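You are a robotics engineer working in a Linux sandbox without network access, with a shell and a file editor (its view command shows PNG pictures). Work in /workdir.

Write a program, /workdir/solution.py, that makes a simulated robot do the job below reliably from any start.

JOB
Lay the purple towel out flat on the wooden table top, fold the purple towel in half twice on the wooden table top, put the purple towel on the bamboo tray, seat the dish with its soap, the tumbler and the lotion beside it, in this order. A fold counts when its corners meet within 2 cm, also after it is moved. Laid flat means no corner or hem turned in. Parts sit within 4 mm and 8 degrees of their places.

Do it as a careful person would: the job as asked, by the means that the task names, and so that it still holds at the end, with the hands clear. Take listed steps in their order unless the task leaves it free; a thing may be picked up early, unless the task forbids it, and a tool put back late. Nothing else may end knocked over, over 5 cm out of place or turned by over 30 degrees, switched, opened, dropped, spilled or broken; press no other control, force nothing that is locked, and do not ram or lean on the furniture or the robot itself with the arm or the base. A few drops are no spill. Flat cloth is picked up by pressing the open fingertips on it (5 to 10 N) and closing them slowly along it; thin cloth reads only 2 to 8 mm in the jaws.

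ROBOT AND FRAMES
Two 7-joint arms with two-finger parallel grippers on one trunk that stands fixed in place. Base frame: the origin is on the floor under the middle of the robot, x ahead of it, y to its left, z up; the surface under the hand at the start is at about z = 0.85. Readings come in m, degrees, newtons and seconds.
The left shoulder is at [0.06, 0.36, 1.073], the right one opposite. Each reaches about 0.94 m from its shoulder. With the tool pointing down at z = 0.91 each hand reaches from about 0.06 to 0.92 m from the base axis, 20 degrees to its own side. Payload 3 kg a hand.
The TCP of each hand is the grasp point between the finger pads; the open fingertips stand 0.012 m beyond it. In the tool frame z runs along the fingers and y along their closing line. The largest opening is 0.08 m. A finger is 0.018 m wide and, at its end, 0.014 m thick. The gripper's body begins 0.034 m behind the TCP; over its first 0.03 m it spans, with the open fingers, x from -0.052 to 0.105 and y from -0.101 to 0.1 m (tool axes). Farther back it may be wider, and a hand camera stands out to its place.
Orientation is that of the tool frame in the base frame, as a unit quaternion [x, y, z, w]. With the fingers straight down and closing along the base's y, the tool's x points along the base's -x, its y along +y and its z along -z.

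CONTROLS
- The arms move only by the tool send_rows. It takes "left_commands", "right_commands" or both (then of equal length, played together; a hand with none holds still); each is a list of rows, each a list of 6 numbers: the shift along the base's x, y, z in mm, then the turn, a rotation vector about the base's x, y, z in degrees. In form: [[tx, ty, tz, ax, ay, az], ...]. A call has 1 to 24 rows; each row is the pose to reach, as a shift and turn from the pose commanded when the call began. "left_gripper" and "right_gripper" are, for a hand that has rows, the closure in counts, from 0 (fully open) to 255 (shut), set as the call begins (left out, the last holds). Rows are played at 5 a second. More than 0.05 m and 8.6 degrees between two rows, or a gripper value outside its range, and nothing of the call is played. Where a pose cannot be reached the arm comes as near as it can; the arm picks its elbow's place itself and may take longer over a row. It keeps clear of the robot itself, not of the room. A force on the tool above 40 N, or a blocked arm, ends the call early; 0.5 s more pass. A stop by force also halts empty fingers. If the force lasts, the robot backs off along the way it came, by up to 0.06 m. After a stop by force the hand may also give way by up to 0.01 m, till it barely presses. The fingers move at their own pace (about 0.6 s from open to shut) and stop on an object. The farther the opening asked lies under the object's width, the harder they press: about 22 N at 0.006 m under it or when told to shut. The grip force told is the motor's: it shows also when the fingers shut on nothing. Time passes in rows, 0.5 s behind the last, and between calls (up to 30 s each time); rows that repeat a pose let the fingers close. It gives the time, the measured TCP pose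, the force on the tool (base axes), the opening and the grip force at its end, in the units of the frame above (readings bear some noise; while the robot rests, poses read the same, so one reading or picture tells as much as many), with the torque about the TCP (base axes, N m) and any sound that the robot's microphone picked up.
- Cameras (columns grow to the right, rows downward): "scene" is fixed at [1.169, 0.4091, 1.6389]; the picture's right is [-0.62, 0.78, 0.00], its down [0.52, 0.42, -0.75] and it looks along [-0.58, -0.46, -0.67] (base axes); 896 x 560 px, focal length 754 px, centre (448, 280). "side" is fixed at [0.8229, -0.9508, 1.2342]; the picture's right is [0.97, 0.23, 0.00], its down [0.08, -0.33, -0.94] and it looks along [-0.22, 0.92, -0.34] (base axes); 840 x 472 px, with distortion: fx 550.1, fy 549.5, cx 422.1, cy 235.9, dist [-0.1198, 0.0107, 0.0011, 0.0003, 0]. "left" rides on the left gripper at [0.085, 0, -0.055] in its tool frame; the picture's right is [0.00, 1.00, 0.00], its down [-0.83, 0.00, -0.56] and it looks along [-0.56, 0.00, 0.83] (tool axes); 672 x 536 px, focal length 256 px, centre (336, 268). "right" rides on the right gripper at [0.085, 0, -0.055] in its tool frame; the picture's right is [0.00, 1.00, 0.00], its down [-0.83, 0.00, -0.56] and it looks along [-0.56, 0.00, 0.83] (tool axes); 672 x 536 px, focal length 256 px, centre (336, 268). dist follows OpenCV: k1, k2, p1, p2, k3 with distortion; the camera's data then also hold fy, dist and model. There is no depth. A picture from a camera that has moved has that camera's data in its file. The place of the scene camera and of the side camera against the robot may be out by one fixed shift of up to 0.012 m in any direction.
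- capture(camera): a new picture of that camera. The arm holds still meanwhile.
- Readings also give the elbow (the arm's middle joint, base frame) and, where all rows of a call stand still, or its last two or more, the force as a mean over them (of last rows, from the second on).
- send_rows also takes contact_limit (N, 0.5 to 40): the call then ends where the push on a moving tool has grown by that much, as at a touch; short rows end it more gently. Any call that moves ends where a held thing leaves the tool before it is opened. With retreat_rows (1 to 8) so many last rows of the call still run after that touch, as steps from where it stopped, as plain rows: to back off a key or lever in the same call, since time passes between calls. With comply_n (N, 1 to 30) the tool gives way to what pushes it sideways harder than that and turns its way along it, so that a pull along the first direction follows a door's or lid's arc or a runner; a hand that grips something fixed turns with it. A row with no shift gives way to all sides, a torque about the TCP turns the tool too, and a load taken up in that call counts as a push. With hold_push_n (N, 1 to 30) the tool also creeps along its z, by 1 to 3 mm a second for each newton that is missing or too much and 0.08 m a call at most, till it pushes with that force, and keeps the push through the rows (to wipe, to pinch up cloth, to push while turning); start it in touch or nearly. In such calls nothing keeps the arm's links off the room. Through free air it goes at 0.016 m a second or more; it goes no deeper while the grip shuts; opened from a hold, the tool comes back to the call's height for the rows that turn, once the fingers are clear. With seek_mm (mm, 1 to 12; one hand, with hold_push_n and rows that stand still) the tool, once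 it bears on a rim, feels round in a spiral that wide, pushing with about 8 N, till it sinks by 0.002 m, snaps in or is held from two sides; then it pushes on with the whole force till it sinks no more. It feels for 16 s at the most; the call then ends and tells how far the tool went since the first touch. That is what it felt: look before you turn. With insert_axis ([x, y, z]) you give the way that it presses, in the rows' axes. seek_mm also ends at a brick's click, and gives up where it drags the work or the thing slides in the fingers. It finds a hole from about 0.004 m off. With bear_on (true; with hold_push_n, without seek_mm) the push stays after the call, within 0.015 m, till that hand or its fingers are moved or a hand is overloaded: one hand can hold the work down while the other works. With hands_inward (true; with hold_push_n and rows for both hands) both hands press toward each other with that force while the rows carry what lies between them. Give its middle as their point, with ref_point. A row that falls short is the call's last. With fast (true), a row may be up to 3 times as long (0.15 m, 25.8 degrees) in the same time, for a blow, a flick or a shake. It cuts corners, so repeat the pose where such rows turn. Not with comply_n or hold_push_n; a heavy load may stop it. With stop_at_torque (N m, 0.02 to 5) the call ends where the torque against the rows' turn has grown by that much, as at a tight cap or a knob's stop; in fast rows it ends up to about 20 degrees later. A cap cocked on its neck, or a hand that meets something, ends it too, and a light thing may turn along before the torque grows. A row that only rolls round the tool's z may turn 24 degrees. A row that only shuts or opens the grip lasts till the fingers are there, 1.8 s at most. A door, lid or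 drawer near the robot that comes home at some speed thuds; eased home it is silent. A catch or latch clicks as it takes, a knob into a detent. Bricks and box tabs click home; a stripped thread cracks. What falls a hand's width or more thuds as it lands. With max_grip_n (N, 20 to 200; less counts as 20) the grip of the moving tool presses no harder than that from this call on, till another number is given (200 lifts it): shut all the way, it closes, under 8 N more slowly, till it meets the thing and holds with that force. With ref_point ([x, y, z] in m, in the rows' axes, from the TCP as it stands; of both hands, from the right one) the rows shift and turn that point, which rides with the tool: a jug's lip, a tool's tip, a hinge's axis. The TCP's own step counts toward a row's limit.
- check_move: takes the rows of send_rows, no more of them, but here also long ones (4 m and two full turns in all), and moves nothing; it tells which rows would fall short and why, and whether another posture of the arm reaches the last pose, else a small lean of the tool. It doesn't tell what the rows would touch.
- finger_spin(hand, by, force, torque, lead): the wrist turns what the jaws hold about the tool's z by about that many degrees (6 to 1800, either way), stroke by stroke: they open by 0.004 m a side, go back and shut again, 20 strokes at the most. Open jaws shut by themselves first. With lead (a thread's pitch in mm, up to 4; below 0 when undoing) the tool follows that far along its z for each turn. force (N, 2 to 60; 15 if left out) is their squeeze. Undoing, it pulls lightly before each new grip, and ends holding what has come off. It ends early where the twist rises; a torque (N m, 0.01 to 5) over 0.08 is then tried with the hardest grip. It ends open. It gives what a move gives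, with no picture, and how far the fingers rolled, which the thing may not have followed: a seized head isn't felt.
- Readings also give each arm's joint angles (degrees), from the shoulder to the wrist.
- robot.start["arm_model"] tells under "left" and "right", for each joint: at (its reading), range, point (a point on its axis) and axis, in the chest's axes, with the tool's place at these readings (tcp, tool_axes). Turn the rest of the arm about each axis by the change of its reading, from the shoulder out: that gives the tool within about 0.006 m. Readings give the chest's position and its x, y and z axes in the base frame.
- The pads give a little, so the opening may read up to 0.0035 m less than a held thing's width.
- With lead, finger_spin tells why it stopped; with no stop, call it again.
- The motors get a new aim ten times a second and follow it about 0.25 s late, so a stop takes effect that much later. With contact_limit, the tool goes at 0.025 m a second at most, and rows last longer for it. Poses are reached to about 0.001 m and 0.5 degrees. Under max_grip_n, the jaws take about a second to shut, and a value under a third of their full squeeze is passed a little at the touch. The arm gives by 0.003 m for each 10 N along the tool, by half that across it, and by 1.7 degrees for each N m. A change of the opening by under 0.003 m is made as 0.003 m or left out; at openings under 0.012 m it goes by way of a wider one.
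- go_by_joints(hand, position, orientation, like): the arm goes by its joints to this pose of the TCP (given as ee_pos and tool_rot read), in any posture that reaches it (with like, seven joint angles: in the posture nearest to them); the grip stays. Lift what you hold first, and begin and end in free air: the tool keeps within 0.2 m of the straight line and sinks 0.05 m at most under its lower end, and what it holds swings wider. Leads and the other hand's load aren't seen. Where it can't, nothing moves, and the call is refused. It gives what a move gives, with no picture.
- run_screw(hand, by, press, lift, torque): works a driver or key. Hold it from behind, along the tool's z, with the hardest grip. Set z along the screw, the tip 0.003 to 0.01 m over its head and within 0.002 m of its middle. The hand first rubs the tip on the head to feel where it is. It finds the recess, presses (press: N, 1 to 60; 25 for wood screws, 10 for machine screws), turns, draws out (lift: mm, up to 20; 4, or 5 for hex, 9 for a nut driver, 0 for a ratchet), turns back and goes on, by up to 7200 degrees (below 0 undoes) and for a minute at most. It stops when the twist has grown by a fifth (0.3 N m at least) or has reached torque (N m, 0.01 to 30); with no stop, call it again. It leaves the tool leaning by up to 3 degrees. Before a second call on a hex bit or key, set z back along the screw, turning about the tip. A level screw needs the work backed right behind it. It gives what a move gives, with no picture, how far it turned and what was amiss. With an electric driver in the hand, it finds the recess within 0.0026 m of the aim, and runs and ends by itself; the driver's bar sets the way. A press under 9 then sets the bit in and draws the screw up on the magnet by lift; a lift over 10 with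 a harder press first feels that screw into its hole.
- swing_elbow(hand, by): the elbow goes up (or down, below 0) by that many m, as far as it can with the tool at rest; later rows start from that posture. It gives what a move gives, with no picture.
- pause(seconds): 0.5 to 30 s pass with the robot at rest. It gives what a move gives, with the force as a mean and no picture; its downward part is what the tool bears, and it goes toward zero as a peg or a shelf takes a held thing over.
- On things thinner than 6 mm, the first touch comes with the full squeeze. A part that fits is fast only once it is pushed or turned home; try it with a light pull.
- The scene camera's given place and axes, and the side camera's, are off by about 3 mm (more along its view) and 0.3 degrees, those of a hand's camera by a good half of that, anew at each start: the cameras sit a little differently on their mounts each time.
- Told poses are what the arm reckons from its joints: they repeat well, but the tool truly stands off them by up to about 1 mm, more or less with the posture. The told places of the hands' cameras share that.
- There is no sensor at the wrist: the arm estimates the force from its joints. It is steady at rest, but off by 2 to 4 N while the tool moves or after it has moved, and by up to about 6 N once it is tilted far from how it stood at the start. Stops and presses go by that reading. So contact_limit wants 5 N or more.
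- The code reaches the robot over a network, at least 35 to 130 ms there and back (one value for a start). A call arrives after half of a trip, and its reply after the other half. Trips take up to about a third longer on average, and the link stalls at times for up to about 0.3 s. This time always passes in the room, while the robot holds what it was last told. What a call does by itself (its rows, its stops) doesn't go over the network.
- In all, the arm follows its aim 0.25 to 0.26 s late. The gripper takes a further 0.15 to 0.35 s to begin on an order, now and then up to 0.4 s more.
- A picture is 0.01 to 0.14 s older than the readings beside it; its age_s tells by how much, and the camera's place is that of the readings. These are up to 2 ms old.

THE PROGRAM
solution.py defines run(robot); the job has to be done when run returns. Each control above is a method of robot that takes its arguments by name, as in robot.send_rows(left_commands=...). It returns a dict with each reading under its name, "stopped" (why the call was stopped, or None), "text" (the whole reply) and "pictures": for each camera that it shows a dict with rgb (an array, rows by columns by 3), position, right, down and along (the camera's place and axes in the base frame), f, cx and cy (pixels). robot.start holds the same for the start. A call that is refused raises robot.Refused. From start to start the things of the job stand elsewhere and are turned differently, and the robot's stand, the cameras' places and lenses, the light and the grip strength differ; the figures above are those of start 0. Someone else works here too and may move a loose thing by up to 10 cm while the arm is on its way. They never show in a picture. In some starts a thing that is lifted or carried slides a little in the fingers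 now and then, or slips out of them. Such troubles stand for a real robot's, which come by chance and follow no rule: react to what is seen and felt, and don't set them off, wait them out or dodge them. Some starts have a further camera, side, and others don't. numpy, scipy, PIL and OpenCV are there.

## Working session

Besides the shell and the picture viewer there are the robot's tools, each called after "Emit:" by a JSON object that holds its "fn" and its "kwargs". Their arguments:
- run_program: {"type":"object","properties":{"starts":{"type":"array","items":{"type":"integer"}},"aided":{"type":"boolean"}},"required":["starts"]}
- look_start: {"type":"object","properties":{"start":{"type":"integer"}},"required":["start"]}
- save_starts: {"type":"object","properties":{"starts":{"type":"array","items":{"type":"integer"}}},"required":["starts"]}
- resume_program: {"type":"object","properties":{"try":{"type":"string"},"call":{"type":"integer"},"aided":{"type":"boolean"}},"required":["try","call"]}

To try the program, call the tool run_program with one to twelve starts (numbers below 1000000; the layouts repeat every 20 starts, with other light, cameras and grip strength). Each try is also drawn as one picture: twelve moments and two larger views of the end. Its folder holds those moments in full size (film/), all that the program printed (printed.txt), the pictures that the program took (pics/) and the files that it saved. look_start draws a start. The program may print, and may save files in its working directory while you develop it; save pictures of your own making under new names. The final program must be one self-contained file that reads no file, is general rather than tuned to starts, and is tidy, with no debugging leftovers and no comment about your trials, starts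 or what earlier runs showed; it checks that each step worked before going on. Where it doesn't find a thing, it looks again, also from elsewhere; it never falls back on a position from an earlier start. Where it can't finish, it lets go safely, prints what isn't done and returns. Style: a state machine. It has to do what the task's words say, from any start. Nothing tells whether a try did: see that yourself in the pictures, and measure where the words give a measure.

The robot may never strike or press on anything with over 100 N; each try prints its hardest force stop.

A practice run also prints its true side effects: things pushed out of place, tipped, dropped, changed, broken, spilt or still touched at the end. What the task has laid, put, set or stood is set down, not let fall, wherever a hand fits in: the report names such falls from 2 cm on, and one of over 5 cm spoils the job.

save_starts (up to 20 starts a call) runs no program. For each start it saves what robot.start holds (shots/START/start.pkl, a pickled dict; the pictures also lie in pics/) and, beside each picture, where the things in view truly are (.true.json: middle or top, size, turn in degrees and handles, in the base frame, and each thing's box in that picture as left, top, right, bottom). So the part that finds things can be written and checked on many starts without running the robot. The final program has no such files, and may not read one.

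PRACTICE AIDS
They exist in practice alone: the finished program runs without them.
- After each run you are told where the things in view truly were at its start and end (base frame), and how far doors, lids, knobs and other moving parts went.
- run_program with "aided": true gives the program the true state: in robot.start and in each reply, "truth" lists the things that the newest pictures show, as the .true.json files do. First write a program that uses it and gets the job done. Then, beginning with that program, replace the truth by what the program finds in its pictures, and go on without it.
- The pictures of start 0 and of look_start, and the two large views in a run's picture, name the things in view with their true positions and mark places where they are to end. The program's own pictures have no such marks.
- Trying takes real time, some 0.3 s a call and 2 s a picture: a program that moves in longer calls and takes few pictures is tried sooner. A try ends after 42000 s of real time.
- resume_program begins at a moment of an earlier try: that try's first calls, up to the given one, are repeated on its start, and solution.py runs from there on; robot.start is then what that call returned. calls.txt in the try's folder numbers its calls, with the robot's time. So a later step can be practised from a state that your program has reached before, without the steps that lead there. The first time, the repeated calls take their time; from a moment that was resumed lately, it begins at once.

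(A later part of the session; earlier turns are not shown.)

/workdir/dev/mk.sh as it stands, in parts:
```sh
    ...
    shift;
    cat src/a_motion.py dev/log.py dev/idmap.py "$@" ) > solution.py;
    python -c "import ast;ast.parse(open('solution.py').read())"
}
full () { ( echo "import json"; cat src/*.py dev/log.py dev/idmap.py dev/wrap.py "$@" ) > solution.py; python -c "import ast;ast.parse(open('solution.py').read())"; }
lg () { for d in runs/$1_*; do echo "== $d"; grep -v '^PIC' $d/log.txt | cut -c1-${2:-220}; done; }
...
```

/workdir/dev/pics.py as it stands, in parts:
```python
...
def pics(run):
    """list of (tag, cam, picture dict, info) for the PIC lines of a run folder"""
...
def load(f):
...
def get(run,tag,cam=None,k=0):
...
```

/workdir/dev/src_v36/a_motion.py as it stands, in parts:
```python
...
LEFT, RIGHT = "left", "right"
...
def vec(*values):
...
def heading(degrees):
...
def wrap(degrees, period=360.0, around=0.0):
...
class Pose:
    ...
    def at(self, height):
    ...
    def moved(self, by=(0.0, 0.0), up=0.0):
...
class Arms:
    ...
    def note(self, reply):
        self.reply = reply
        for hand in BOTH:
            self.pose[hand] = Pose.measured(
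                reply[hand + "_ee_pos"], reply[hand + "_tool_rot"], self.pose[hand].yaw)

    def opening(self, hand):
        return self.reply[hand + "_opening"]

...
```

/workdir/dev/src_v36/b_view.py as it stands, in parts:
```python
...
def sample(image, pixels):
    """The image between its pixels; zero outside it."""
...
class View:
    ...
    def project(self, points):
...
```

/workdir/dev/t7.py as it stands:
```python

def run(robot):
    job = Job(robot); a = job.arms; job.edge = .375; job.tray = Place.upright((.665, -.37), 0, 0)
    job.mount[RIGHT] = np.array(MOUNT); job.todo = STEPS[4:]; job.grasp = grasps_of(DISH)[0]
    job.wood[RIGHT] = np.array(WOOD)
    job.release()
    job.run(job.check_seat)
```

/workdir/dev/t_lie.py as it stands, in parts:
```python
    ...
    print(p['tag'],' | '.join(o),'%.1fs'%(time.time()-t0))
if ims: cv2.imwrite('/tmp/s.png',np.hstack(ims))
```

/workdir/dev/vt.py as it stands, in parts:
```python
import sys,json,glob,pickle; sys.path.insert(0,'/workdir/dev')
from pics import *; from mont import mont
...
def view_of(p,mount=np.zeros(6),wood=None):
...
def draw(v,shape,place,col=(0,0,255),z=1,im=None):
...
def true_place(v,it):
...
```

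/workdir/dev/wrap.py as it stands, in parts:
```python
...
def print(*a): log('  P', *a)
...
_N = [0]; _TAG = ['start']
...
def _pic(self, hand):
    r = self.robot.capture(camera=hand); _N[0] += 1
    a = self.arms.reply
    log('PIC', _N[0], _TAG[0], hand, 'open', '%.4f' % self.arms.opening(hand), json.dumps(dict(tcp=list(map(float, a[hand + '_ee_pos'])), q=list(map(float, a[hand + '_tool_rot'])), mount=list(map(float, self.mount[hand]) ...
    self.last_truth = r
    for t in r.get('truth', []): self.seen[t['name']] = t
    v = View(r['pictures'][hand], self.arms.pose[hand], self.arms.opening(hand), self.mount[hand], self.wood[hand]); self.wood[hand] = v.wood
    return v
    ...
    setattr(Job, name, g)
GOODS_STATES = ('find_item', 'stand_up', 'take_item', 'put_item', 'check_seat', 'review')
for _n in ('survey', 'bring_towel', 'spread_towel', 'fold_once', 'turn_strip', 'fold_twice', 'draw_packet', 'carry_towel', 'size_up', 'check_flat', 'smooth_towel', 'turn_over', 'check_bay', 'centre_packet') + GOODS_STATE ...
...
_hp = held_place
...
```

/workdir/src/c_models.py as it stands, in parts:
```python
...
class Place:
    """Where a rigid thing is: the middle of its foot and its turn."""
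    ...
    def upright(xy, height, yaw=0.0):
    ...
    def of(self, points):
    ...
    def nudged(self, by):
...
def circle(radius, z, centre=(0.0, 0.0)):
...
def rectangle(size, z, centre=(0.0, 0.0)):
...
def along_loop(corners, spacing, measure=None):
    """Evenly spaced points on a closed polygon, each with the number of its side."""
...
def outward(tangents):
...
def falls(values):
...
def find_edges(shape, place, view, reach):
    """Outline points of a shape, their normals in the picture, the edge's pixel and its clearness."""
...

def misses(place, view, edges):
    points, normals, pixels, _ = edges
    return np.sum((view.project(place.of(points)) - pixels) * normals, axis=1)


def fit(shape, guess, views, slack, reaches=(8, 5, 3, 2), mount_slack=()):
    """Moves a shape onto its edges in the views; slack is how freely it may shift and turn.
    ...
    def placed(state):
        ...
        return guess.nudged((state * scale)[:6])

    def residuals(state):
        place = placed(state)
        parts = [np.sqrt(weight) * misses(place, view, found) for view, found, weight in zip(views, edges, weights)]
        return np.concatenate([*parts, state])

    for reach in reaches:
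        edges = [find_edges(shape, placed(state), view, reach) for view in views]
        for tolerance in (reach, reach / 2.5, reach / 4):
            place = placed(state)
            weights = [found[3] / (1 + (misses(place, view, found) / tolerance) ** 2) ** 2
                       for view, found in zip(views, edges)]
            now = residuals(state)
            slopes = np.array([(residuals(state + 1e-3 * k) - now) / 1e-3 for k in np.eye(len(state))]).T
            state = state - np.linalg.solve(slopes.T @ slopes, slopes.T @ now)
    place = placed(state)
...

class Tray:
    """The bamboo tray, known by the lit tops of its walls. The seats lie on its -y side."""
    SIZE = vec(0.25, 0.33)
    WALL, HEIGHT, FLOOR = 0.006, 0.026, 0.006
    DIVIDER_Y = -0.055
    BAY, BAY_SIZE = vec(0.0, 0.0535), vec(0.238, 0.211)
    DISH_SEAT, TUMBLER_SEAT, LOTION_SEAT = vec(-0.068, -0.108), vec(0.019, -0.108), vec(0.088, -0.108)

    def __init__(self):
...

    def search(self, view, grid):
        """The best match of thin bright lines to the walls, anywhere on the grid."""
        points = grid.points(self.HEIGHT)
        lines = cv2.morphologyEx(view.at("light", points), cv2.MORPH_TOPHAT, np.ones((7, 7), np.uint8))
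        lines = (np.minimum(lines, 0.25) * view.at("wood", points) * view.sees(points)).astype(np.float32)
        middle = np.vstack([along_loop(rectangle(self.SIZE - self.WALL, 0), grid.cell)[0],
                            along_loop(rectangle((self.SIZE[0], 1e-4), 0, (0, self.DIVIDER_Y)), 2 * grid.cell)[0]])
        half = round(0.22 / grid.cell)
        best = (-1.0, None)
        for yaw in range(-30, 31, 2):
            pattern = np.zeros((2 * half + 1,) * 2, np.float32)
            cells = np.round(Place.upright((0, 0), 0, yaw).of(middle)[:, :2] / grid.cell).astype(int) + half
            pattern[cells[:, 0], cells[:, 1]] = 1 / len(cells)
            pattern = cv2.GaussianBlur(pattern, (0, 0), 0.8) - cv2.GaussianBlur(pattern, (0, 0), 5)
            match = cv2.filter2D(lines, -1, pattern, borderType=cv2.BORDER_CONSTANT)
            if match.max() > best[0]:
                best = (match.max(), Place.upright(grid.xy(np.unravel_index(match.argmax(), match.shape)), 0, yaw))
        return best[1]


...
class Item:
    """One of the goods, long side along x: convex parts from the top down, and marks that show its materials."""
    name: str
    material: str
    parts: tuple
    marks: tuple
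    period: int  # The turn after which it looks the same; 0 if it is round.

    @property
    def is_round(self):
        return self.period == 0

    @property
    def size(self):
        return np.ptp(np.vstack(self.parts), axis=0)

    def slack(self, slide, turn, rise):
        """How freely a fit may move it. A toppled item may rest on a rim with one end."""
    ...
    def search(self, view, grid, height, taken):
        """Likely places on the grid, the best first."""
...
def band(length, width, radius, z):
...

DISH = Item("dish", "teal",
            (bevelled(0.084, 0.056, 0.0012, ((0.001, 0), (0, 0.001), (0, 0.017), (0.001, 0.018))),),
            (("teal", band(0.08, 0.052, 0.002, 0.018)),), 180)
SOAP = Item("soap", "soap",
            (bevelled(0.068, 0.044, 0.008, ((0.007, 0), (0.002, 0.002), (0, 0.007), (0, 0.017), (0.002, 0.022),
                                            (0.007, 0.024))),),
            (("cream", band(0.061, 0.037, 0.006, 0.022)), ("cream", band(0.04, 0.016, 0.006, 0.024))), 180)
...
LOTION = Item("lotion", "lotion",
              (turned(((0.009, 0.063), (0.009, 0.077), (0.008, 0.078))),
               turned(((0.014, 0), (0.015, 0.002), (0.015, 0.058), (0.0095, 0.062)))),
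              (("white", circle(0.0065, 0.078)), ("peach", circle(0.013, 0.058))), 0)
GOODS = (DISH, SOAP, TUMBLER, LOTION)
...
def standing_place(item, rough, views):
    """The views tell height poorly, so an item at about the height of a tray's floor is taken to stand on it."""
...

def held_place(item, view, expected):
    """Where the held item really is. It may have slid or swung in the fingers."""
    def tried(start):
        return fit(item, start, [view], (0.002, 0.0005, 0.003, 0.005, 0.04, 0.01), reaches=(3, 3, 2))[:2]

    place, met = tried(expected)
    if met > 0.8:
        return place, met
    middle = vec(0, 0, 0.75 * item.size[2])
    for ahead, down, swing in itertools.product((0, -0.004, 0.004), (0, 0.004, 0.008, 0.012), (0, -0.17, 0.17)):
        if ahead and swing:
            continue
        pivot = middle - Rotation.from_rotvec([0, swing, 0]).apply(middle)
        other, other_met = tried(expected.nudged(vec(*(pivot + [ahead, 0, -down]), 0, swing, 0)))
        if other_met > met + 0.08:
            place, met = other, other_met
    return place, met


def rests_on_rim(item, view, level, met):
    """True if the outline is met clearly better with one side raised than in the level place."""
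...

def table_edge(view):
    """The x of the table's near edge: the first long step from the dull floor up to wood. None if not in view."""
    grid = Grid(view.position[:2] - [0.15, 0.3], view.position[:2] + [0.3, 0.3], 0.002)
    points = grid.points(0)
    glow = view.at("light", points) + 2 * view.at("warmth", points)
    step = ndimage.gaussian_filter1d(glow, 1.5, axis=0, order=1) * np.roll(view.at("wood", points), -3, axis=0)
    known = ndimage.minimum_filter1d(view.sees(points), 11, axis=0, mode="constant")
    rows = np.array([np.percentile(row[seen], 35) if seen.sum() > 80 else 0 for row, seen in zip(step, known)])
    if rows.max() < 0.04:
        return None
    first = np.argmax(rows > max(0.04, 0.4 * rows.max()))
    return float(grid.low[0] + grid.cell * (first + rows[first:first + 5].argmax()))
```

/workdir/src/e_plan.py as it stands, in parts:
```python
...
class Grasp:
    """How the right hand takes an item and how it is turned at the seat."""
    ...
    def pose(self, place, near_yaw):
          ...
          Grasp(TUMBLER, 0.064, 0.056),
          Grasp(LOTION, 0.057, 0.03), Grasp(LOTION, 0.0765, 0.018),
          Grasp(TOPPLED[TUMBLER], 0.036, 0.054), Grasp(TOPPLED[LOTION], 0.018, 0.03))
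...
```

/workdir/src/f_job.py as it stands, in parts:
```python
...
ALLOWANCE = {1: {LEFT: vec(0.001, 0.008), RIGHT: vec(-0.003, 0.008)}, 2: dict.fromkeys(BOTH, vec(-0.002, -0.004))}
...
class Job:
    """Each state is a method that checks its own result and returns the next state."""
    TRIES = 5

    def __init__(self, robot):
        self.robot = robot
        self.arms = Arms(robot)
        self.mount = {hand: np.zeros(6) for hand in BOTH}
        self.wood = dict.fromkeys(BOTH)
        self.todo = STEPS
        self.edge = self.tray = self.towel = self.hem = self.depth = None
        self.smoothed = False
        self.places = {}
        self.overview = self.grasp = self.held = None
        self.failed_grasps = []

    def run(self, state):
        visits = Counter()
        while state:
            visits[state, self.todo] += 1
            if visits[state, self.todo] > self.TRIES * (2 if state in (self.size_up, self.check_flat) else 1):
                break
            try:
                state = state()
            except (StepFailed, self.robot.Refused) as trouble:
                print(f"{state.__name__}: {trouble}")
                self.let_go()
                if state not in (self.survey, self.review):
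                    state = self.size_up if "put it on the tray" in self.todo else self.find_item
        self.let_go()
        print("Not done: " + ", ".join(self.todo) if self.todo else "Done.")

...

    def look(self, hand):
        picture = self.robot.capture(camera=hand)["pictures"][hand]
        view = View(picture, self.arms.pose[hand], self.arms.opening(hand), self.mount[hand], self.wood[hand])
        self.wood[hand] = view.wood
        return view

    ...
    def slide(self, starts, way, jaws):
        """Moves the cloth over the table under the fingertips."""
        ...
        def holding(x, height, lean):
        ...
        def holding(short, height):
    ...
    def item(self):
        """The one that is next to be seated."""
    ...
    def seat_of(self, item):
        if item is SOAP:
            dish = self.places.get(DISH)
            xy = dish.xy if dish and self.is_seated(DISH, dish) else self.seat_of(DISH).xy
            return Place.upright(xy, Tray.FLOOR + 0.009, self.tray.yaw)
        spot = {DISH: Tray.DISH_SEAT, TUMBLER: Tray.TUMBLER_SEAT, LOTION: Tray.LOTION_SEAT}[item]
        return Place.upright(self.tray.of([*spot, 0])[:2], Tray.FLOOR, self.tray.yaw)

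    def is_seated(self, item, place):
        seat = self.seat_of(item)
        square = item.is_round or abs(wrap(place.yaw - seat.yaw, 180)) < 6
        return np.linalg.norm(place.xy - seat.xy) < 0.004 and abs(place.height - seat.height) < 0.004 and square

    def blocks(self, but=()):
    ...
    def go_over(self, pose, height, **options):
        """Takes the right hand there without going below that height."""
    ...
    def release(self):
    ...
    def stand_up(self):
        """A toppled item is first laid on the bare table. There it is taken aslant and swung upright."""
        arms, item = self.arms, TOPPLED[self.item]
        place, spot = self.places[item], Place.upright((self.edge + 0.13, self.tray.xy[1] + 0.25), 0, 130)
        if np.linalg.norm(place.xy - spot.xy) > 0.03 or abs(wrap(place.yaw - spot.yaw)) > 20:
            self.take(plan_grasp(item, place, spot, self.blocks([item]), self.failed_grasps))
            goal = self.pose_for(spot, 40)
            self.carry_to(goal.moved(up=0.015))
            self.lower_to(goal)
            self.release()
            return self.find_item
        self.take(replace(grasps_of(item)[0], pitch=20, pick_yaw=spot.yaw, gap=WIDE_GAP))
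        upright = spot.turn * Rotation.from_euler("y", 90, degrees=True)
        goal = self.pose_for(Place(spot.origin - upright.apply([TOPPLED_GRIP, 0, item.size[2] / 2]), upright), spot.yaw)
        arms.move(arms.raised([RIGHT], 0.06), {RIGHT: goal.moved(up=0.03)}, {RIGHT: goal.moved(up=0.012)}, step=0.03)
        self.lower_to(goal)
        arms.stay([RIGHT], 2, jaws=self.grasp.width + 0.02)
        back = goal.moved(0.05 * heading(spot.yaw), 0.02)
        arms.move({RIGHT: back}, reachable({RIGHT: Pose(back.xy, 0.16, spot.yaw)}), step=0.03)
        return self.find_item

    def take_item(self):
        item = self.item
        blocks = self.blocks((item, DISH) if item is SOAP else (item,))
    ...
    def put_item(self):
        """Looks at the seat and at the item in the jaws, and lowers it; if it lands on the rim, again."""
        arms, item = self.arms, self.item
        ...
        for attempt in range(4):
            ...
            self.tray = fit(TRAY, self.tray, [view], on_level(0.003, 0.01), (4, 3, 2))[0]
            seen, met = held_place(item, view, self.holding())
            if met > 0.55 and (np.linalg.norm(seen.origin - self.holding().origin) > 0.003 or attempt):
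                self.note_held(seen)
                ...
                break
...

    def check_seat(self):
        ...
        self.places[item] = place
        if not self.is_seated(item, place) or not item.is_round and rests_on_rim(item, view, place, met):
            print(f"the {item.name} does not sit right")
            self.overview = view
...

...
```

```bash
cd /workdir && python - <<'E'
def sub(f,a,b,n=1):
    s=open(f).read(); assert s.count(a)==n,(f,a,s.count(a)); open(f,'w').write(s.replace(a,b))
M='src/c_models.py'
s=open(M).read()
i=s.index('class Tray:'); j=s.index('    def search(self, view, grid):')
s=s[:i]+'''class LitEdges:
    """The borders of narrow top faces, which are brighter than what lies beside them.

    Each loop runs with its face on the left and comes with the spacing of its points.
    """

    def __init__(self, *spaced_loops):
        points, tangents = [], []
        for spacing, loops in spaced_loops:
            for loop in loops:
                on_loop, side = along_loop(loop, spacing)
                points.append(on_loop)
                tangents.append((np.roll(loop, -1, 0) - loop)[side])
        self.points, tangents = np.vstack(points), np.vstack(tangents)
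        self.tangents = tangents / np.linalg.norm(tangents, axis=1, keepdims=True)

    def outline(self, place, view):
        ahead = view.project(place.of(self.points + 0.001 * self.tangents))
        return self.points, outward(view.project(place.of(self.points)) - ahead + 1e-9)

    def contrast(self, view, across, fine):
        green = sample(view.colour[..., 1], across)
        return falls(green) / (0.12 * green.max(axis=1, keepdims=True) + 5)


class Tray(LitEdges):
    """The bamboo tray, known by the tops of its walls. The seats lie on its -y side."""
    SIZE = vec(0.25, 0.33)
    WALL, HEIGHT, FLOOR = 0.006, 0.026, 0.006
    DIVIDER_Y = -0.055
    BAY, BAY_SIZE = vec(0.0, 0.0535), vec(0.238, 0.211)
    DISH_SEAT, TUMBLER_SEAT, LOTION_SEAT = vec(-0.068, -0.108), vec(0.019, -0.108), vec(0.088, -0.108)
    details = ()

    def __init__(self):
        inside = self.SIZE - 2 * self.WALL
        walls = [rectangle(self.SIZE, self.HEIGHT), rectangle(inside, self.HEIGHT)[::-1],
                 rectangle((inside[0], self.WALL), self.HEIGHT, (0, self.DIVIDER_Y))]
        seats = [rectangle((0.095, 0.067), 0.012, self.DISH_SEAT),
                 rectangle((0.087, 0.059), 0.012, self.DISH_SEAT)[::-1],
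                 circle(0.03, 0.014, self.TUMBLER_SEAT), circle(0.026, 0.014, self.TUMBLER_SEAT)[::-1],
                 circle(0.02, 0.02, self.LOTION_SEAT), circle(0.016, 0.02, self.LOTION_SEAT)[::-1]]
        super().__init__((0.008, walls), (0.004, seats))

    def contrast(self, view, across, fine):
        covered = np.maximum(sample(view.looks["purple"], across), sample(view.looks["teal"], across))
        return super().contrast(view, across, fine) * (covered.max(axis=1, keepdims=True) < 0.5)

'''+s[j:]
open(M,'w').write(s)
sub(M,'''def misses(place''','''def all_edges(shape, place, view, reach):
    found = [find_edges(kind, place, view, reach) for kind in (shape, *shape.details)]
    return [np.concatenate(column) for column in zip(*found)]


def misses(place''')
sub(M,'edges = [find_edges(shape, placed(state), view, reach) for view in views]','edges = [all_edges(shape, placed(state), view, reach) for view in views]')
sub(M,'''0 if it is round.
''','''0 if it is round.
    details: tuple = ()
''')
sub(M,'''(("teal", band(0.08, 0.052, 0.002, 0.018)),), 180)''','''(("teal", band(0.08, 0.052, 0.002, 0.018)),), 180,
            (LitEdges((0.003, [rectangle((0.0765, 0.049), 0.018)[::-1]]),
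                      (0.004, [rectangle((0.0035, 0.04), 0.009, (x, 0)) for x in (-0.02, 0, 0.02)])),))''')
E
cat > dev/t_dish.py <<'E'
import sys; sys.path.insert(0,'dev')
from vt import *
from multiprocessing import Pool
def one(d):
    r=os.path.basename(d); P=pics(r); out=[]; rng=np.random.default_rng(1)
    wood=view_of([p for p in pics('036_start142' if r[:3]=='039' else r) if p['cam']=='right'][0]).wood; it=None
    for k,p in enumerate(P[:7] if r[:3]=='039' else P):
        if p['tag'] not in('put_item','check_seat','take_item'): continue
        m=np.array(p['info']['mount']); v=view_of(p,m,wood); t=true_place(v,DISH)
        if not t or np.linalg.norm(t.xy-v.hand.xy)>.05 or t.height>.03: continue
        so=true_place(v,SOAP)
        if so and np.linalg.norm(so.xy-t.xy)<.02: continue
        a=heading(v.hand.yaw)
        if p['tag']=='put_item':
            for up,al in ((0,0),(.007,.001),(.004,-.002),(-.002,.002),(.01,0)):
                s,met=held_place(DISH,v,Place(t.origin+[*(al*a),up],t.turn)); dd=s.origin-t.origin
                out.append(('held',r,[dd[:2]@a*1000,dd[2]*1000,met,s.tilt,up*1000]))
        elif p['tag']=='check_seat':
            g=Place.upright(t.xy+rng.normal(0,.0015,2),.006,t.yaw); s,met=CHECK(v,g); dd=s.origin-t.origin
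            out.append(('seat',r,[dd[:2]@a*1000,dd[2]*1000,met,s.tilt,(s.height-.006)*1000,(t.height-.006)*1000]))
        elif k and P[k-1]['tag']=='find_item':
            o=view_of(P[k-1],m,wood); g=fit(DISH,Place.upright(t.xy+[.002,-.001],.0055,t.yaw+3),[o],DISH.slack(.01,.2,.002)); m0=g[1]
            g,met,_=fit(DISH,g[0],[v],DISH.slack(.005,.1,.002),(5,3,2)); z=g.height; s=standing_place(DISH,g,[v,o]); dd=s.origin-t.origin
            out.append(('take',r,[dd[:2]@a*1000,dd[2]*1000,met,m0,(z-t.height)*1000]))
    return out
def CHECK(v,g):
    starts=[g]+[g.nudged(vec(0,0,.003,*tilt,0)) for tilt in ((.1,0),(-.1,0),(0,.07),(0,-.07))]
    F=[fit(DISH,s,[v],(.004,.004,.001,.01,.01,.1),(4,3,2))[:2] for s in starts]
    print(' ',[('%.2f/%.1f/%.1f'%(m,s.tilt,s.height*1000-6)) for s,m in F]) if max(F,key=lambda f:f[1])[0].tilt>1.5 or F[0][1]<.8 else 0
    return max(F,key=lambda f:f[1])
if __name__=='__main__':
    R=sum(Pool(8).map(one,sorted(glob.glob('runs/033*')+glob.glob('runs/036*')+glob.glob('runs/039*'))),[])
    np.set_printoptions(suppress=True,linewidth=200)
    for kind in ('take','held','seat'):
        X=[x for x in R if x[0]==kind]; A=np.array([x[2] for x in X]); print(kind,len(A),'mean',A.mean(0).round(1),'sd',A.std(0).round(1),'min',A.min(0).round(2),'max',A.max(0).round(1))
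        for x in X:
            if abs(x[2][0])>1.6 or abs(x[2][1])>2 or kind=='seat' and (x[2][5]>1 or x[2][3]>1.5): print('      *',x[1],np.round(x[2],2))
E
python dev/t_dish.py
```

```text
  ['0.84/0.5/1.9', '0.77/5.6/2.9', '0.94/6.0/3.0', '0.76/3.4/2.2', '0.91/3.5/1.9']
  ['0.96/0.3/0.4', '0.89/5.6/1.1', '0.70/5.5/1.8', '0.79/3.7/2.6', '0.97/2.9/-0.2']
  ['0.83/0.4/1.6', '0.80/5.5/1.9', '0.79/5.5/2.4', '0.69/3.4/1.0', '0.90/3.6/3.8']
  ['0.99/0.3/0.9', '0.94/5.5/1.8', '0.95/5.5/1.8', '1.00/2.9/0.2', '0.87/2.9/2.0']
  ['0.95/0.4/0.6', '0.93/5.5/1.4', '0.93/5.5/1.5', '0.89/2.9/2.4', '0.97/2.9/0.2']
  ['0.98/0.2/0.7', '0.94/5.6/1.5', '0.70/5.5/2.5', '0.89/2.9/1.9', '0.98/2.9/0.3']
  ['0.90/0.4/1.1', '0.92/5.6/1.9', '0.93/5.5/2.0', '0.89/3.1/3.0', '0.92/3.3/1.1']
  ['0.98/0.5/1.0', '0.94/5.6/1.7', '0.93/5.6/1.8', '0.80/3.4/2.8', '0.98/3.0/0.4']
  ['0.97/0.3/1.1', '0.92/5.6/1.8', '0.93/5.6/1.8', '0.87/3.0/2.0', '0.98/3.0/0.3']
  ['0.84/0.4/2.0', '0.74/5.5/2.7', '0.74/5.5/2.7', '0.73/3.2/0.9', '0.89/3.6/4.0']
  ['0.86/0.2/1.4', '0.88/5.5/3.2', '0.63/5.6/2.0', '0.83/3.4/1.3', '0.97/3.5/3.8']
  ['0.88/0.3/1.7', '0.83/5.5/2.6', '0.83/5.5/2.3', '0.77/3.2/0.4', '0.93/3.6/3.9']
take 23 mean [0.1 0.4 0.9 1.  0.6] sd [0.9 0.9 0.1 0.  1.3] min [-1.33 -3.62  0.65  0.87 -5.17] max [3.8 1.  1.  1.  1.9]
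      * 036_start142 [ 3.76 -3.62  0.65  0.92 -5.17]
held 125 mean [ 0.8 -0.1  0.7  0.9  3.8] sd [1.4 1.  0.1 0.6 4.4] min [-2.28 -2.05  0.39  0.03 -2.  ] max [ 5.5  3.   0.8  2.5 10. ]
      * 033_start120 [ 1.64 -1.77  0.6   0.37 -2.  ]
      * 033_start121 [ 1.97 -1.15  0.67  1.62 -2.  ]
      * 033_start122 [ 1.91 -0.83  0.74  1.52  7.  ]
      * 033_start122 [ 2.25 -1.09  0.72  1.74 -2.  ]
      * 033_start125 [ 2.86 -1.12  0.67  1.54  7.  ]
      * 033_start125 [ 1.76 -0.13  0.7   0.59  4.  ]
      * 033_start125 [ 3.02 -1.39  0.65  1.38 -2.  ]
      * 033_start126 [ 2.37 -1.13  0.69  1.53 -2.  ]
      * 033_start130 [ 2.47 -0.97  0.72  0.92 -2.  ]
      * 033_start130 [1.93 0.78 0.49 0.42 7.  ]
      * 033_start130 [-2.28  0.58  0.46  0.33  4.  ]
      * 033_start132 [ 2.99 -1.82  0.6   1.5  -2.  ]
      * 033_start134 [ 3.43 -1.45  0.52  1.42 -2.  ]
      * 033_start138 [-1.63  0.93  0.63  0.25  4.  ]
      * 036_start141 [ 2.58 -0.27  0.73  0.26  0.  ]
      * 036_start141 [-2.07  3.04  0.58  1.89  7.  ]
      * 036_start141 [2.07 0.11 0.73 0.17 4.  ]
      * 036_start141 [ 3.3  -1.11  0.66  0.29 -2.  ]
      * 036_start142 [ 2.46 -0.02  0.75  0.61  0.  ]
      * 036_start142 [ 1.96 -0.18  0.5   0.17  7.  ]
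      * 036_start142 [ 2.68 -0.19  0.76  0.73  4.  ]
      * 036_start142 [ 5.52 -1.44  0.52  0.64 -2.  ]
      * 036_start153 [ 3.25 -2.02  0.72  0.82  0.  ]
      * 036_start153 [ 2.87 -1.71  0.7   0.57  7.  ]
      * 036_start153 [ 2.69 -1.12  0.68  1.07  4.  ]
      * 036_start153 [ 2.9  -1.63  0.73  0.79 -2.  ]
      * 036_start155 [ 1.82 -0.12  0.81  1.75  0.  ]
      * 036_start155 [ 2.16 -0.56  0.66  1.91  7.  ]
      * 036_start155 [ 1.93 -0.23  0.8   1.84  4.  ]
      * 036_start155 [ 2.58 -1.11  0.58  2.16 -2.  ]
      * 036_start155 [ 2.13 -0.44  0.74  2.02 10.  ]
      * 036_start158 [-0.95  2.01  0.68  0.79  4.  ]
      * 039_start142 [ 4.39 -2.05  0.54  1.34  7.  ]
      * 039_start142 [ 2.27 -0.7   0.74  2.15  4.  ]
      * 039_start142 [ 2.83 -1.23  0.56  1.5  -2.  ]
      * 039_start142 [ 2.55 -0.89  0.7   2.02 10.  ]
      * 039_start142 [ 1.81 -0.3   0.7   2.52  4.  ]
      * 039_start142 [ 4.22 -1.94  0.52  1.48 -2.  ]
      * 039_start142 [ 2.16 -0.61  0.62  2.25 10.  ]
seat 25 mean [0.2 0.5 1.  1.9 1.1 0.6] sd [0.7 0.5 0.  1.8 1.4 1.2] min [-1.16 -0.56  0.89  0.1  -0.56  0.  ] max [1.3 2.  1.  6.  4.  3. ]
      * 033_start126 [0.63 0.4  0.98 3.02 0.4  0.  ]
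      * 033_start130 [ 1.35 -0.03  0.94  5.96  2.97  3.  ]
      * 036_start140 [0.08 0.25 1.   2.87 0.25 0.  ]
      * 036_start141 [1.31 0.31 0.98 2.92 0.31 0.  ]
      * 036_start142 [0.12 0.77 0.9  3.6  3.77 3.  ]
      * 036_start143 [0.91 0.32 0.98 3.03 0.32 0.  ]
      * 036_start155 [ 1.09 -0.18  0.97  2.91 -0.18  0.  ]
      * 036_start157 [0.4  0.15 0.97 2.88 0.15 0.  ]
      * 036_start158 [-1.14  2.04  0.93  5.55  2.04  0.  ]
      * 039_start142 [0.18 1.02 0.89 3.56 4.02 3.  ]
      * 039_start142 [-0.31  0.76  0.97  3.5   3.76  3.  ]
      * 039_start142 [0.48 0.9  0.93 3.58 3.9  3.  ]
```

```bash
cd /workdir && cat > /tmp/v.py <<'E'
import sys; sys.path.insert(0,'/workdir/dev')
from vt import *
rows=[]
for d in sorted(glob.glob('runs/036*')):
    r=os.path.basename(d)
    for p in pics(r):
        j=json.load(open(p['file'].replace('.png','.json'))); i=p['info']
        c=np.array(i['tcp'])+Rotation.from_quat(i['q']).apply([.085,0,-.055]); rows.append((r,p['cam'],p['tag'],Rotation.from_quat(i['q']).inv().apply(np.array(j['position'])-c)*1000,j.get('age_s')))
dev=[]
for r in set(x[:2] for x in rows):
    X=[x for x in rows if x[:2]==r]; m=np.median([x[3] for x in X],0)
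    dev+=[(np.linalg.norm(x[3]-m),x[0],x[2],np.round(x[3]-m,1),x[4]) for x in X]
dev.sort(key=lambda x:-x[0]); print(len(dev),np.percentile([x[0] for x in dev],[50,90,99]).round(2))
for x in dev[:6]: print(x)
print([x for x in dev if x[1]=='036_start142' and x[2]=='take_item'][:4])
ims=[]
for r,tag in (('036_start153','put_item'),('036_start141','put_item'),('036_start142','take_item')):
    P=pics(r); p=[p for p in P if p['tag']==tag][0]; v=view_of(p,np.array(p['info']['mount']),view_of(P[0]).wood); t=true_place(v,DISH)
    im=draw(v,DISH,t,z=1.6); im=draw(v,DISH.details[0],t,(0,255,255),1.6,im); ims.append(im[220:700,320:760])
cv2.imwrite('/tmp/s.png',np.hstack(ims))
E
python /tmp/v.py
```

```text
610 [0.49 1.26 1.91]
(np.float64(2.1527083065084605), '036_start152', 'spread_towel', array([-2.1,  0.3, -0.4]), 0.047)
(np.float64(1.9948790370578826), '036_start146', 'bring_towel', array([-1.9,  0.4,  0. ]), 0.087)
(np.float64(1.9934976449661683), '036_start155', 'survey', array([-0.2, -2. , -0. ]), 0.105)
(np.float64(1.9422479584900059), '036_start152', 'size_up', array([-1.9,  0.2,  0.3]), 0.021)
(np.float64(1.9211676829966036), '036_start142', 'survey', array([-1.9, -0. ,  0. ]), 0.053)
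(np.float64(1.9083782012535002), '036_start143', 'bring_towel', array([ 1.7, -0.7, -0.5]), 0.044)
[(np.float64(1.0918013344601762), '036_start142', 'take_item', array([-0.1, -0.6,  0.9]), 0.044), (np.float64(0.8386602581563942), '036_start142', 'take_item', array([-0.5, -0.3,  0.6]), 0.031), (np.float64(0.6794372907980727), '036_start142', 'take_item', array([-0.7,  0. , -0.2]), 0.029), (np.float64(0.362930642899348), '036_start142', 'take_item', array([-0.4,  0. ,  0. ]), 0.024)]
```

View /tmp/s.png

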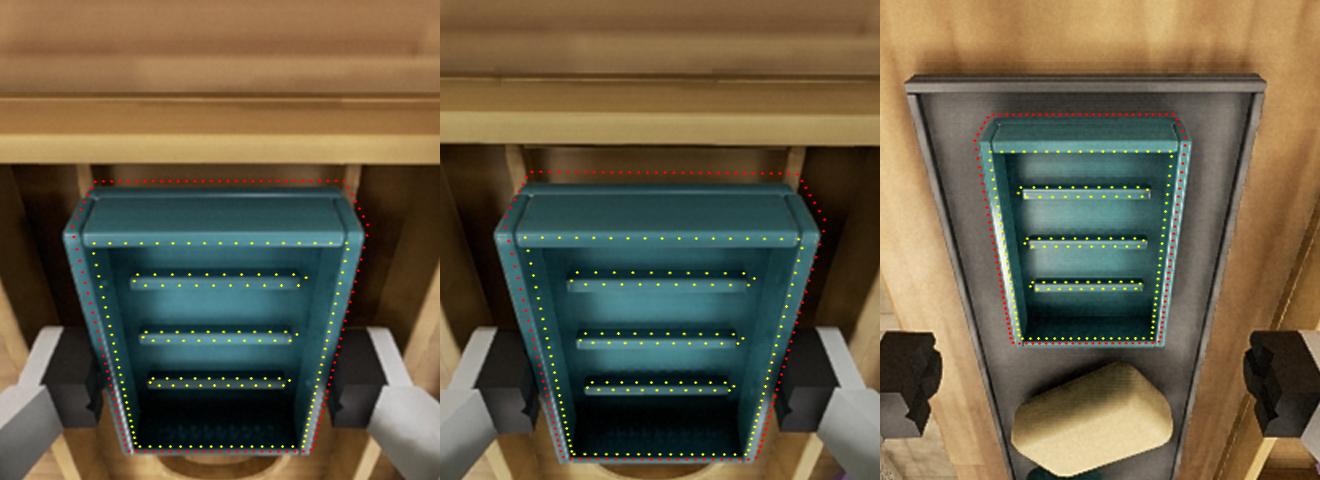

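```bash
cd /workdir && cat > dev/t_held.py <<'E'
import sys; sys.path.insert(0,'dev')
from vt import *
from multiprocessing import Pool
PLAIN=replace(DISH,details=())
def hp(item,view,expected,reaches,lat,downs):
    def tried(start): return fit(item,start,[view],(0.003,lat,0.004,0.005,0.04,0.01),reaches)[:2]
    place,met=tried(expected)
    middle=vec(0,0,0.75*item.size[2])
    if met>.85: return place,met
    for down,swing in itertools.product(downs,(0,-0.17,0.17)):
        pivot=middle-Rotation.from_rotvec([0,swing,0]).apply(middle)
        o,m=tried(expected.nudged(vec(*(pivot+[0,0,-down]),0,swing,0)))
        if m>met+.05: place,met=o,m
    return place,met
V={'old':lambda it,v,e:held_place(PLAIN if it is DISH else it,v,e),
   'r8':lambda it,v,e:hp(it,v,e,(8,5,3,2),.0015,(0,.005,.01)),
   'r8plain':lambda it,v,e:hp(PLAIN if it is DISH else it,v,e,(8,5,3,2),.0015,(0,.005,.01)),
   'r5':lambda it,v,e:hp(it,v,e,(5,3,2),.0015,(0,.004,.008,.012))}
def one(d):
    r=os.path.basename(d); P=pics(r); out=[]; wood=view_of(P[0]).wood
    for p in P:
        if p['tag']!='put_item': continue
        v=view_of(p,np.array(p['info']['mount']),wood)
        it=GOODS[min((np.linalg.norm(true_place(v,it).of([0,0,it.size[2]])-v.hand.point),i) for i,it in enumerate(GOODS) if true_place(v,it))[1]]; t=true_place(v,it)
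        if it.is_round: t=Place.upright(t.xy,t.height,v.hand.yaw)
        a=heading(v.hand.yaw)
        for up,al in ((0,0),(.007,.001),(-.001,-.002)):
            for n,f in V.items():
                if n=='r8plain' and it is not DISH: continue
                s,met=f(it,v,Place(t.origin+[*(al*a),up],t.turn)); dd=s.origin-t.origin
                out.append((it.name,n,[dd[:2]@a*1000,dd[2]*1000,met,s.tilt]))
    return out
if __name__=='__main__':
    R=sum(Pool(8).map(one,sorted(glob.glob('runs/033*')+glob.glob('runs/036*'))),[])
    np.set_printoptions(suppress=True,linewidth=200)
    for it in GOODS:
        for n in V:
            A=np.array([x[2] for x in R if x[:2]==(it.name,n)])
            if len(A): print('%-8s%-8s'%(it.name,n),'mean',A.mean(0).round(2),'sd',A.std(0).round(2),'absmax',abs(A).max(0).round(1)[[0,1,3]],'minmet %.2f'%A[:,2].min())
E
time python dev/t_held.py
```

```text
dish    old      mean [0.3  0.15 0.83 1.07] sd [1.53 1.56 0.1  1.18] absmax [ 5.3  9.7 10.1] minmet 0.60
dish    r8       mean [-0.08  0.54  0.72  0.55] sd [1.26 0.69 0.07 0.56] absmax [3.2 1.9 2. ] minmet 0.45
dish    r8plain  mean [0.01 0.52 0.88 1.42] sd [0.86 1.4  0.08 1.33] absmax [3.3 7.3 6.9] minmet 0.60
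dish    r5       mean [-0.36  0.18  0.67  1.43] sd [1.09 1.28 0.12 2.63] absmax [ 2.9  3.9 11.2] minmet 0.36
soap    old      mean [-0.09  0.24  0.87  1.46] sd [0.79 1.6  0.13 1.85] absmax [2.4 9.4 8.2] minmet 0.29
soap    r8       mean [-0.01  0.23  0.91  0.94] sd [0.59 0.69 0.05 0.87] absmax [1.8 3.4 5.6] minmet 0.75
soap    r5       mean [-0.11  0.17  0.89  1.38] sd [0.79 1.45 0.1  1.67] absmax [2.4 8.7 8.4] minmet 0.31
tumbler old      mean [ 1.58 -0.83  0.67  1.75] sd [2.86 1.41 0.11 2.22] absmax [12.1  7.2  9.8] minmet 0.37
tumbler r8       mean [ 1.56 -1.09  0.72  1.45] sd [1.3  0.69 0.08 0.46] absmax [7.7 3.4 2.3] minmet 0.46
tumbler r5       mean [ 1.24 -0.92  0.7   1.82] sd [1.86 0.72 0.1  1.5 ] absmax [8.  2.6 8.6] minmet 0.48
lotion  old      mean [-0.34  0.43  0.78  1.39] sd [2.11 1.18 0.15 2.21] absmax [10.6  6.4 13.1] minmet 0.35
lotion  r8       mean [-0.16  0.58  0.82  2.16] sd [2.9  2.02 0.11 3.68] absmax [11.5 10.3 15.6] minmet 0.52
lotion  r5       mean [0.02 0.46 0.78 1.82] sd [2.93 1.14 0.13 3.  ] absmax [11.5  3.6 14.5] minmet 0.44
real	1m19.368s
user	2m33.495s
sys	0m1.497s
```

```bash
cd /workdir && python - <<'E'
s=open('dev/t_held.py').read()
i=s.index('def hp('); j=s.index('def one(')
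s=s[:i]+'''def hp(item,view,expected,side,sw):
    F=[fit(item,expected.nudged(vec(0,0,-d,0,0,0)),[view],(side,.0015,.004,.005,sw,.01))[:2] for d in (0,.005,.01)]
    return max(F,key=lambda f:f[1])
V={'z':lambda it,v,e:hp(it,v,e,1e-5,1e-5),'zplain':lambda it,v,e:hp(PLAIN,v,e,1e-5,1e-5),
   'free':lambda it,v,e:hp(it,v,e,.002,.01),'freeplain':lambda it,v,e:hp(PLAIN,v,e,.002,.01),'half':lambda it,v,e:hp(it,v,e,.0004,.005)}
'''+s[j:].replace("n=='r8plain'","'plain' in n").replace("(-.001,-.002)","(-.001,-.0015)")
open('dev/t_held.py','w').write(s)
E
time python dev/t_held.py
```

```text
dish    z        mean [-0.17  0.49  0.62  0.07] sd [1.03 1.02 0.1  0.05] absmax [1.5 3.9 0.2] minmet 0.41
dish    zplain   mean [-0.17 -0.67  0.62  0.03] sd [1.03 3.07 0.15 0.03] absmax [ 1.5 10.4  0.1] minmet 0.35
dish    free     mean [-0.33  0.72  0.71  0.36] sd [0.95 0.56 0.07 0.33] absmax [2.3 1.9 1.6] minmet 0.46
dish    freeplain mean [0.02 0.66 0.89 0.95] sd [1.04 1.11 0.07 0.43] absmax [5.8 7.2 1.8] minmet 0.59
dish    half     mean [-0.24  0.65  0.7   0.27] sd [0.72 0.69 0.07 0.19] absmax [1.7 2.  0.8] minmet 0.45
soap    z        mean [-0.11  0.16  0.68  0.02] sd [1.05 1.27 0.17 0.02] absmax [1.5 3.2 0.1] minmet 0.41
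soap    free     mean [0.13 0.04 0.91 0.19] sd [0.46 0.64 0.07 0.13] absmax [1.4 1.8 0.5] minmet 0.74
soap    half     mean [0.1  0.07 0.9  0.1 ] sd [0.45 0.73 0.07 0.07] absmax [1.5 3.3 0.3] minmet 0.66
tumbler z        mean [-0.17 -0.55  0.59  0.02] sd [1.03 0.7  0.12 0.01] absmax [1.5 2.6 0. ] minmet 0.37
tumbler free     mean [ 1.14 -1.04  0.7   0.1 ] sd [1.   0.62 0.09 0.05] absmax [5.9 2.7 0.2] minmet 0.38
tumbler half     mean [-0.13 -0.83  0.6   0.03] sd [1.02 1.53 0.12 0.01] absmax [1.6 9.8 0.1] minmet 0.35
lotion  z        mean [-0.17  0.68  0.71  0.26] sd [1.03 1.97 0.14 0.2 ] absmax [ 1.5 12.7  0.7] minmet 0.31
lotion  free     mean [-0.04  0.59  0.82  0.51] sd [0.61 1.4  0.11 0.18] absmax [2.2 8.8 0.9] minmet 0.43
lotion  half     mean [-0.16  0.64  0.77  0.35] sd [0.76 0.97 0.12 0.18] absmax [1.5 2.7 0.7] minmet 0.43
real	0m32.782s
user	1m2.315s
sys	0m1.408s
```

```bash
cd /workdir && python - <<'E'
def sub(f,a,b,n=1):
    s=open(f).read(); assert s.count(a)==n,(f,a,s.count(a)); open(f,'w').write(s.replace(a,b))
J='src/f_job.py'; M='src/c_models.py'; A='src/a_motion.py'; P='src/e_plan.py'
s=open(M).read()
i=s.index('def held_place('); j=s.index('def table_edge(')
s=s[:i]+'''def held_place(item, view, expected, sideways):
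    """Where the held item really is. It may have slid down in the fingers, and about that far along the pads."""
    slack = (sideways, 0.0015, 0.004, 0.005, 12 * sideways, 0.01)
    best = (expected, 0.0)
    for down in (0, 0.005, 0.01):
        place, met, _ = fit(item, expected.nudged(vec(0, 0, -down, 0, 0, 0)), [view], slack)
        if met > best[1] + 0.03:
            best = (place, met)
    return best


'''+s[j:]
s=s.replace('rectangle((0.0035, 0.04), 0.009, (x, 0))','rectangle((0.0035, 0.04), RIB_HEIGHT, (x, 0))').replace('DISH = Item("dish"','RIB_HEIGHT = 0.009\nDISH = Item("dish"')
open(M,'w').write(s)
sub(J,'Tray.FLOOR + 0.009, self.tray.yaw','Tray.FLOOR + RIB_HEIGHT, self.tray.yaw')
sub(J,'''            seen, met = held_place(item, view, self.holding())
            if met > 0.55 and''','''            seen, met = held_place(item, view, self.holding(), 0.002 if attempt else 0.0004)
            if met > 0.44 and''')
sub(J,'''        self.release()
        return self.check_seat
''','''        self.release()
        self.rubbed_in = False
        return self.check_seat

    def rub_dish_in(self):
        """Moves the dish round its seat under the fingertips, so that a side that rests on the rim drops in."""
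        yaw, seat = self.arms.pose[RIGHT].yaw, self.seat_of(DISH)
        start, end = (self.grasp.pose(place, yaw).at(Tray.FLOOR + RIB_HEIGHT) for place in (self.places[DISH], seat))
        self.go_over(start.at(0.07), 0.1, jaws=0, dwell=3)
        way = [end, *(end.moved(0.0028 * heading(angle)) for angle in range(-30, 391, 30)), end, end]
        self.slide({RIGHT: start}, [{RIGHT: pose} for pose in way], 0)
        self.rubbed_in = True
        return self.check_seat
''')
sub(J,'''        if not self.is_seated(item, place) or not item.is_round and rests_on_rim(item, view, place, met):
''','''        if item is DISH and not self.rubbed_in and self.is_seated(item, place, 3):
            return self.rub_dish_in
        if not self.is_seated(item, place):
''')
sub(J,'''    def is_seated(self, item, place):
        seat = self.seat_of(item)
        square = item.is_round or abs(wrap(place.yaw - seat.yaw, 180)) < 6
        return np.linalg.norm(place.xy - seat.xy) < 0.004 and abs(place.height - seat.height) < 0.004 and square
''','''    def is_seated(self, item, place, leniency=1):
        seat = self.seat_of(item)
        turn = 0 if item.is_round else abs(wrap(place.yaw - seat.yaw, 180))
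        return max(np.linalg.norm(place.origin - seat.origin) / 0.0035, turn / 6) < leniency
''')
sub(J,'        self.smoothed = False\n        self.places = {}','        self.smoothed = self.rubbed_in = False\n        self.places = {}')
sub(J,'''    TRIES = 5
''','''    TRIES = 6
''')
sub(J,'''            if visits[state, self.todo] > self.TRIES * (2 if state in (self.size_up, self.check_flat) else 1):''',
'''            only_looks = state in (self.size_up, self.check_flat, self.find_item, self.check_seat)
            if visits[state, self.todo] > self.TRIES * (2 if only_looks else 1):''')
sub(J,'''    def look(self, hand):
''','''    def look(self, hand):
        self.arms.come_to_rest()
''')
sub(A,'''        self.reply = reply
''','''        self.reply, self.at_rest = reply, False
''')
sub(A,'''    def opening(self, hand):''','''    def come_to_rest(self):
        """The arms still creep a little when a call returns."""
        if not self.at_rest:
            self.note(self.robot.pause(seconds=0.5))
            self.at_rest = True

    def opening(self, hand):''')
sub(P,'Grasp(LOTION, 0.057, 0.03)','Grasp(LOTION, 0.049, 0.03)')
sub('dev/wrap.py','''def held_place(item, view, expected):
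    p, met = _hp(item, view, expected)''','''def held_place(item, view, expected, *a):
    p, met = _hp(item, view, expected, *a)''')
sub('dev/wrap.py','''    r = self.robot.capture(camera=hand); _N[0] += 1''','''    self.arms.come_to_rest(); r = self.robot.capture(camera=hand); _N[0] += 1''')
sub('dev/wrap.py',"'check_seat', 'review')","'check_seat', 'review', 'rub_dish_in')")
E
sed -n 1,40p dev/t_plan.py; source dev/mk.sh; ex "$(cat /tmp/par.txt)" dev/t7.py
```

```text
exec(open('/workdir/dev/vt.py').read())
import time
def scene(s):
    T={}
    for f in glob.glob(f'/workdir/shots/{s}/pics/*.true.json'):
        j=json.load(open(f))
        for t in (j if isinstance(j,list) else j.get('things',[])): T[t['name']]=t
    return T
class V: pass
for s in [x for x in SHOTS if x<20]:
    T=scene(s); v=V(); v.truth=T
    if any(NAME[i] not in T for i in GOODS) or 'bamboo guest tray' not in T: print(s,'missing'); continue
    class R: start={h+k:val for h in BOTH for k,val in (('_ee_pos',[0,0,1]),('_tool_rot',[0,1,0,0]))}
    job=Job(R); t=T['bamboo guest tray']; job.tray=Place.upright(t['centre'][:2],0,wrap(t['yaw'],90))
    job.places={i:true_place(v,i) for i in GOODS}
    out=[]
    for it in GOODS:
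        under=(it,DISH) if it is SOAP else (it,)
        t0=time.time(); g=plan_grasp(it,job.places[it],job.seat_of(it),job.blocks(under),[]); dt=time.time()-t0
        cl=[]; sh=[]
        for at,yaw,gap in ((job.places[it],g.pick_yaw,APPROACH_GAP),(job.seat_of(it),g.seat_yaw,RELEASE_GAP)):
            p=g.pose(at,yaw); cl.append(round(1000*room(in_hand(p,hand_points(g.width+gap)),job.blocks(under))))
            sh.append(round(lean_needed(RIGHT,p.xy,p.height)-p.lean@unit(p.xy-SHOULDER[RIGHT])) if lean_needed(RIGHT,p.xy,p.height) else 0)
        out.append(f"{it.name[:3]} {g.pick_yaw:.0f}>{g.seat_yaw:.0f} p{g.pitch} h{g.above_foot*1000:.0f} w{g.width*1000:.0f} c{cl} s{sh[1]}")
        job.places[it]=job.seat_of(it)
    print(s,' | '.join(out),f'{dt:.1f}s')
```

Emit:
{"fn": "resume_program", "kwargs": {"try": "036_start142", "call": 105, "aided": true}}

```text
start 142: the program ran to its end; ended at 312 s after 102 calls; force stops 1, the hardest at 40 N; side effects: none; picture: runs/040_start142/film.png
truly, at the start (base frame, m): purple towel middle [0.507, 0.228, 0.862], its own corners [[0.495, 0.086, 0.853], [0.501, 0.082, 0.871], [0.569, 0.357, 0.877], [0.498, 0.378, 0.853]], 31% lying open; wooden table top top [0.785, -0.3, 0.85], turned -90.0 degrees; bamboo tray top [0.665, -0.316, 0.856], turned -90.0 degrees; ribbed soap dish middle [0.46, -0.247, 0.864], turned 1.0 degrees; guest soap middle [0.462, -0.351, 0.867], turned -54.0 degrees; teal tumbler middle [0.447, -0.441, 0.894], turned 179.0 degrees; guest lotion bottle middle [0.465, -0.499, 0.894], turned -89.0 degrees; worn brush head middle [0.898, 0.0, 1.043], turned -90.0 degrees; guest goods tray middle [0.462, -0.359, 0.854], turned -89.0 degrees; toothbrush button middle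 [0.885, 0.0, 0.95], slid to -0.0 (shut 0.0, open 0.003); foundation brush middle [0.81, 0.157, 0.857], turned 87.0 degrees; electric toothbrush middle [0.9, 0.0, 0.925], turned -90.0 degrees; new brush head middle [0.862, -0.05, 0.892], turned 90.0 degrees; bamboo guest tray middle [0.665, -0.37, 0.863], turned -90.0 degrees; powder brush middle [0.85, 0.157, 0.86], turned 94.0 degrees; pink tablet middle [0.73, 0.314, 0.857], turned 90.0 degrees
truly, at the end (base frame, m): purple towel middle [0.666, -0.316, 0.868], its own corners [[0.58, -0.392, 0.87], [0.582, -0.379, 0.878], [0.572, -0.378, 0.862], [0.578, -0.383, 0.864]], 28% lying open; wooden table top top [0.785, -0.3, 0.85], turned -90.0 degrees; bamboo tray top [0.665, -0.316, 0.856], turned -90.0 degrees; ribbed soap dish middle [0.596, -0.478, 0.865], turned 90.0 degrees; guest soap middle [0.595, -0.477, 0.877], turned -89.0 degrees; teal tumbler middle [0.683, -0.478, 0.895], turned 178.0 degrees; guest lotion bottle middle [0.753, -0.477, 0.895], turned -83.0 degrees; bamboo guest tray middle [0.665, -0.37, 0.863], turned -90.0 degrees; guest goods tray middle [0.462, -0.359, 0.854], turned -89.0 degrees; orange tablet middle [0.709, 0.335, 0.857], turned 90.0 degrees; pink tablet middle [0.73, 0.314, 0.857], turned 90.0 degrees; tablet dish middle [0.73, 0.335, 0.857], turned 90.0 degrees; yellow tablet middle [0.751, 0.335, 0.857], turned 90.0 degrees; foundation brush middle [0.81, 0.157, 0.857], turned 87.0 degrees; powder brush middle [0.85, 0.157, 0.86], turned 94.0 degrees; water jug middle [0.717, 0.5, 0.915], turned -180.0 degrees
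truly, parts that move: toothbrush button slides from 0 (shut) to 3 (open) mm: -0 at the start, -0 to -0 on the way, -0 at the end; nail lamp start button slides from 0 (shut) to 3 (open) mm: -0 at the start, -0 to -0 on the way, -0 at the end; tweezers leg turns from 6 (shut) to 0 (open) degrees: -0 at the start, -0 to -0 on the way, -0 at the end
```

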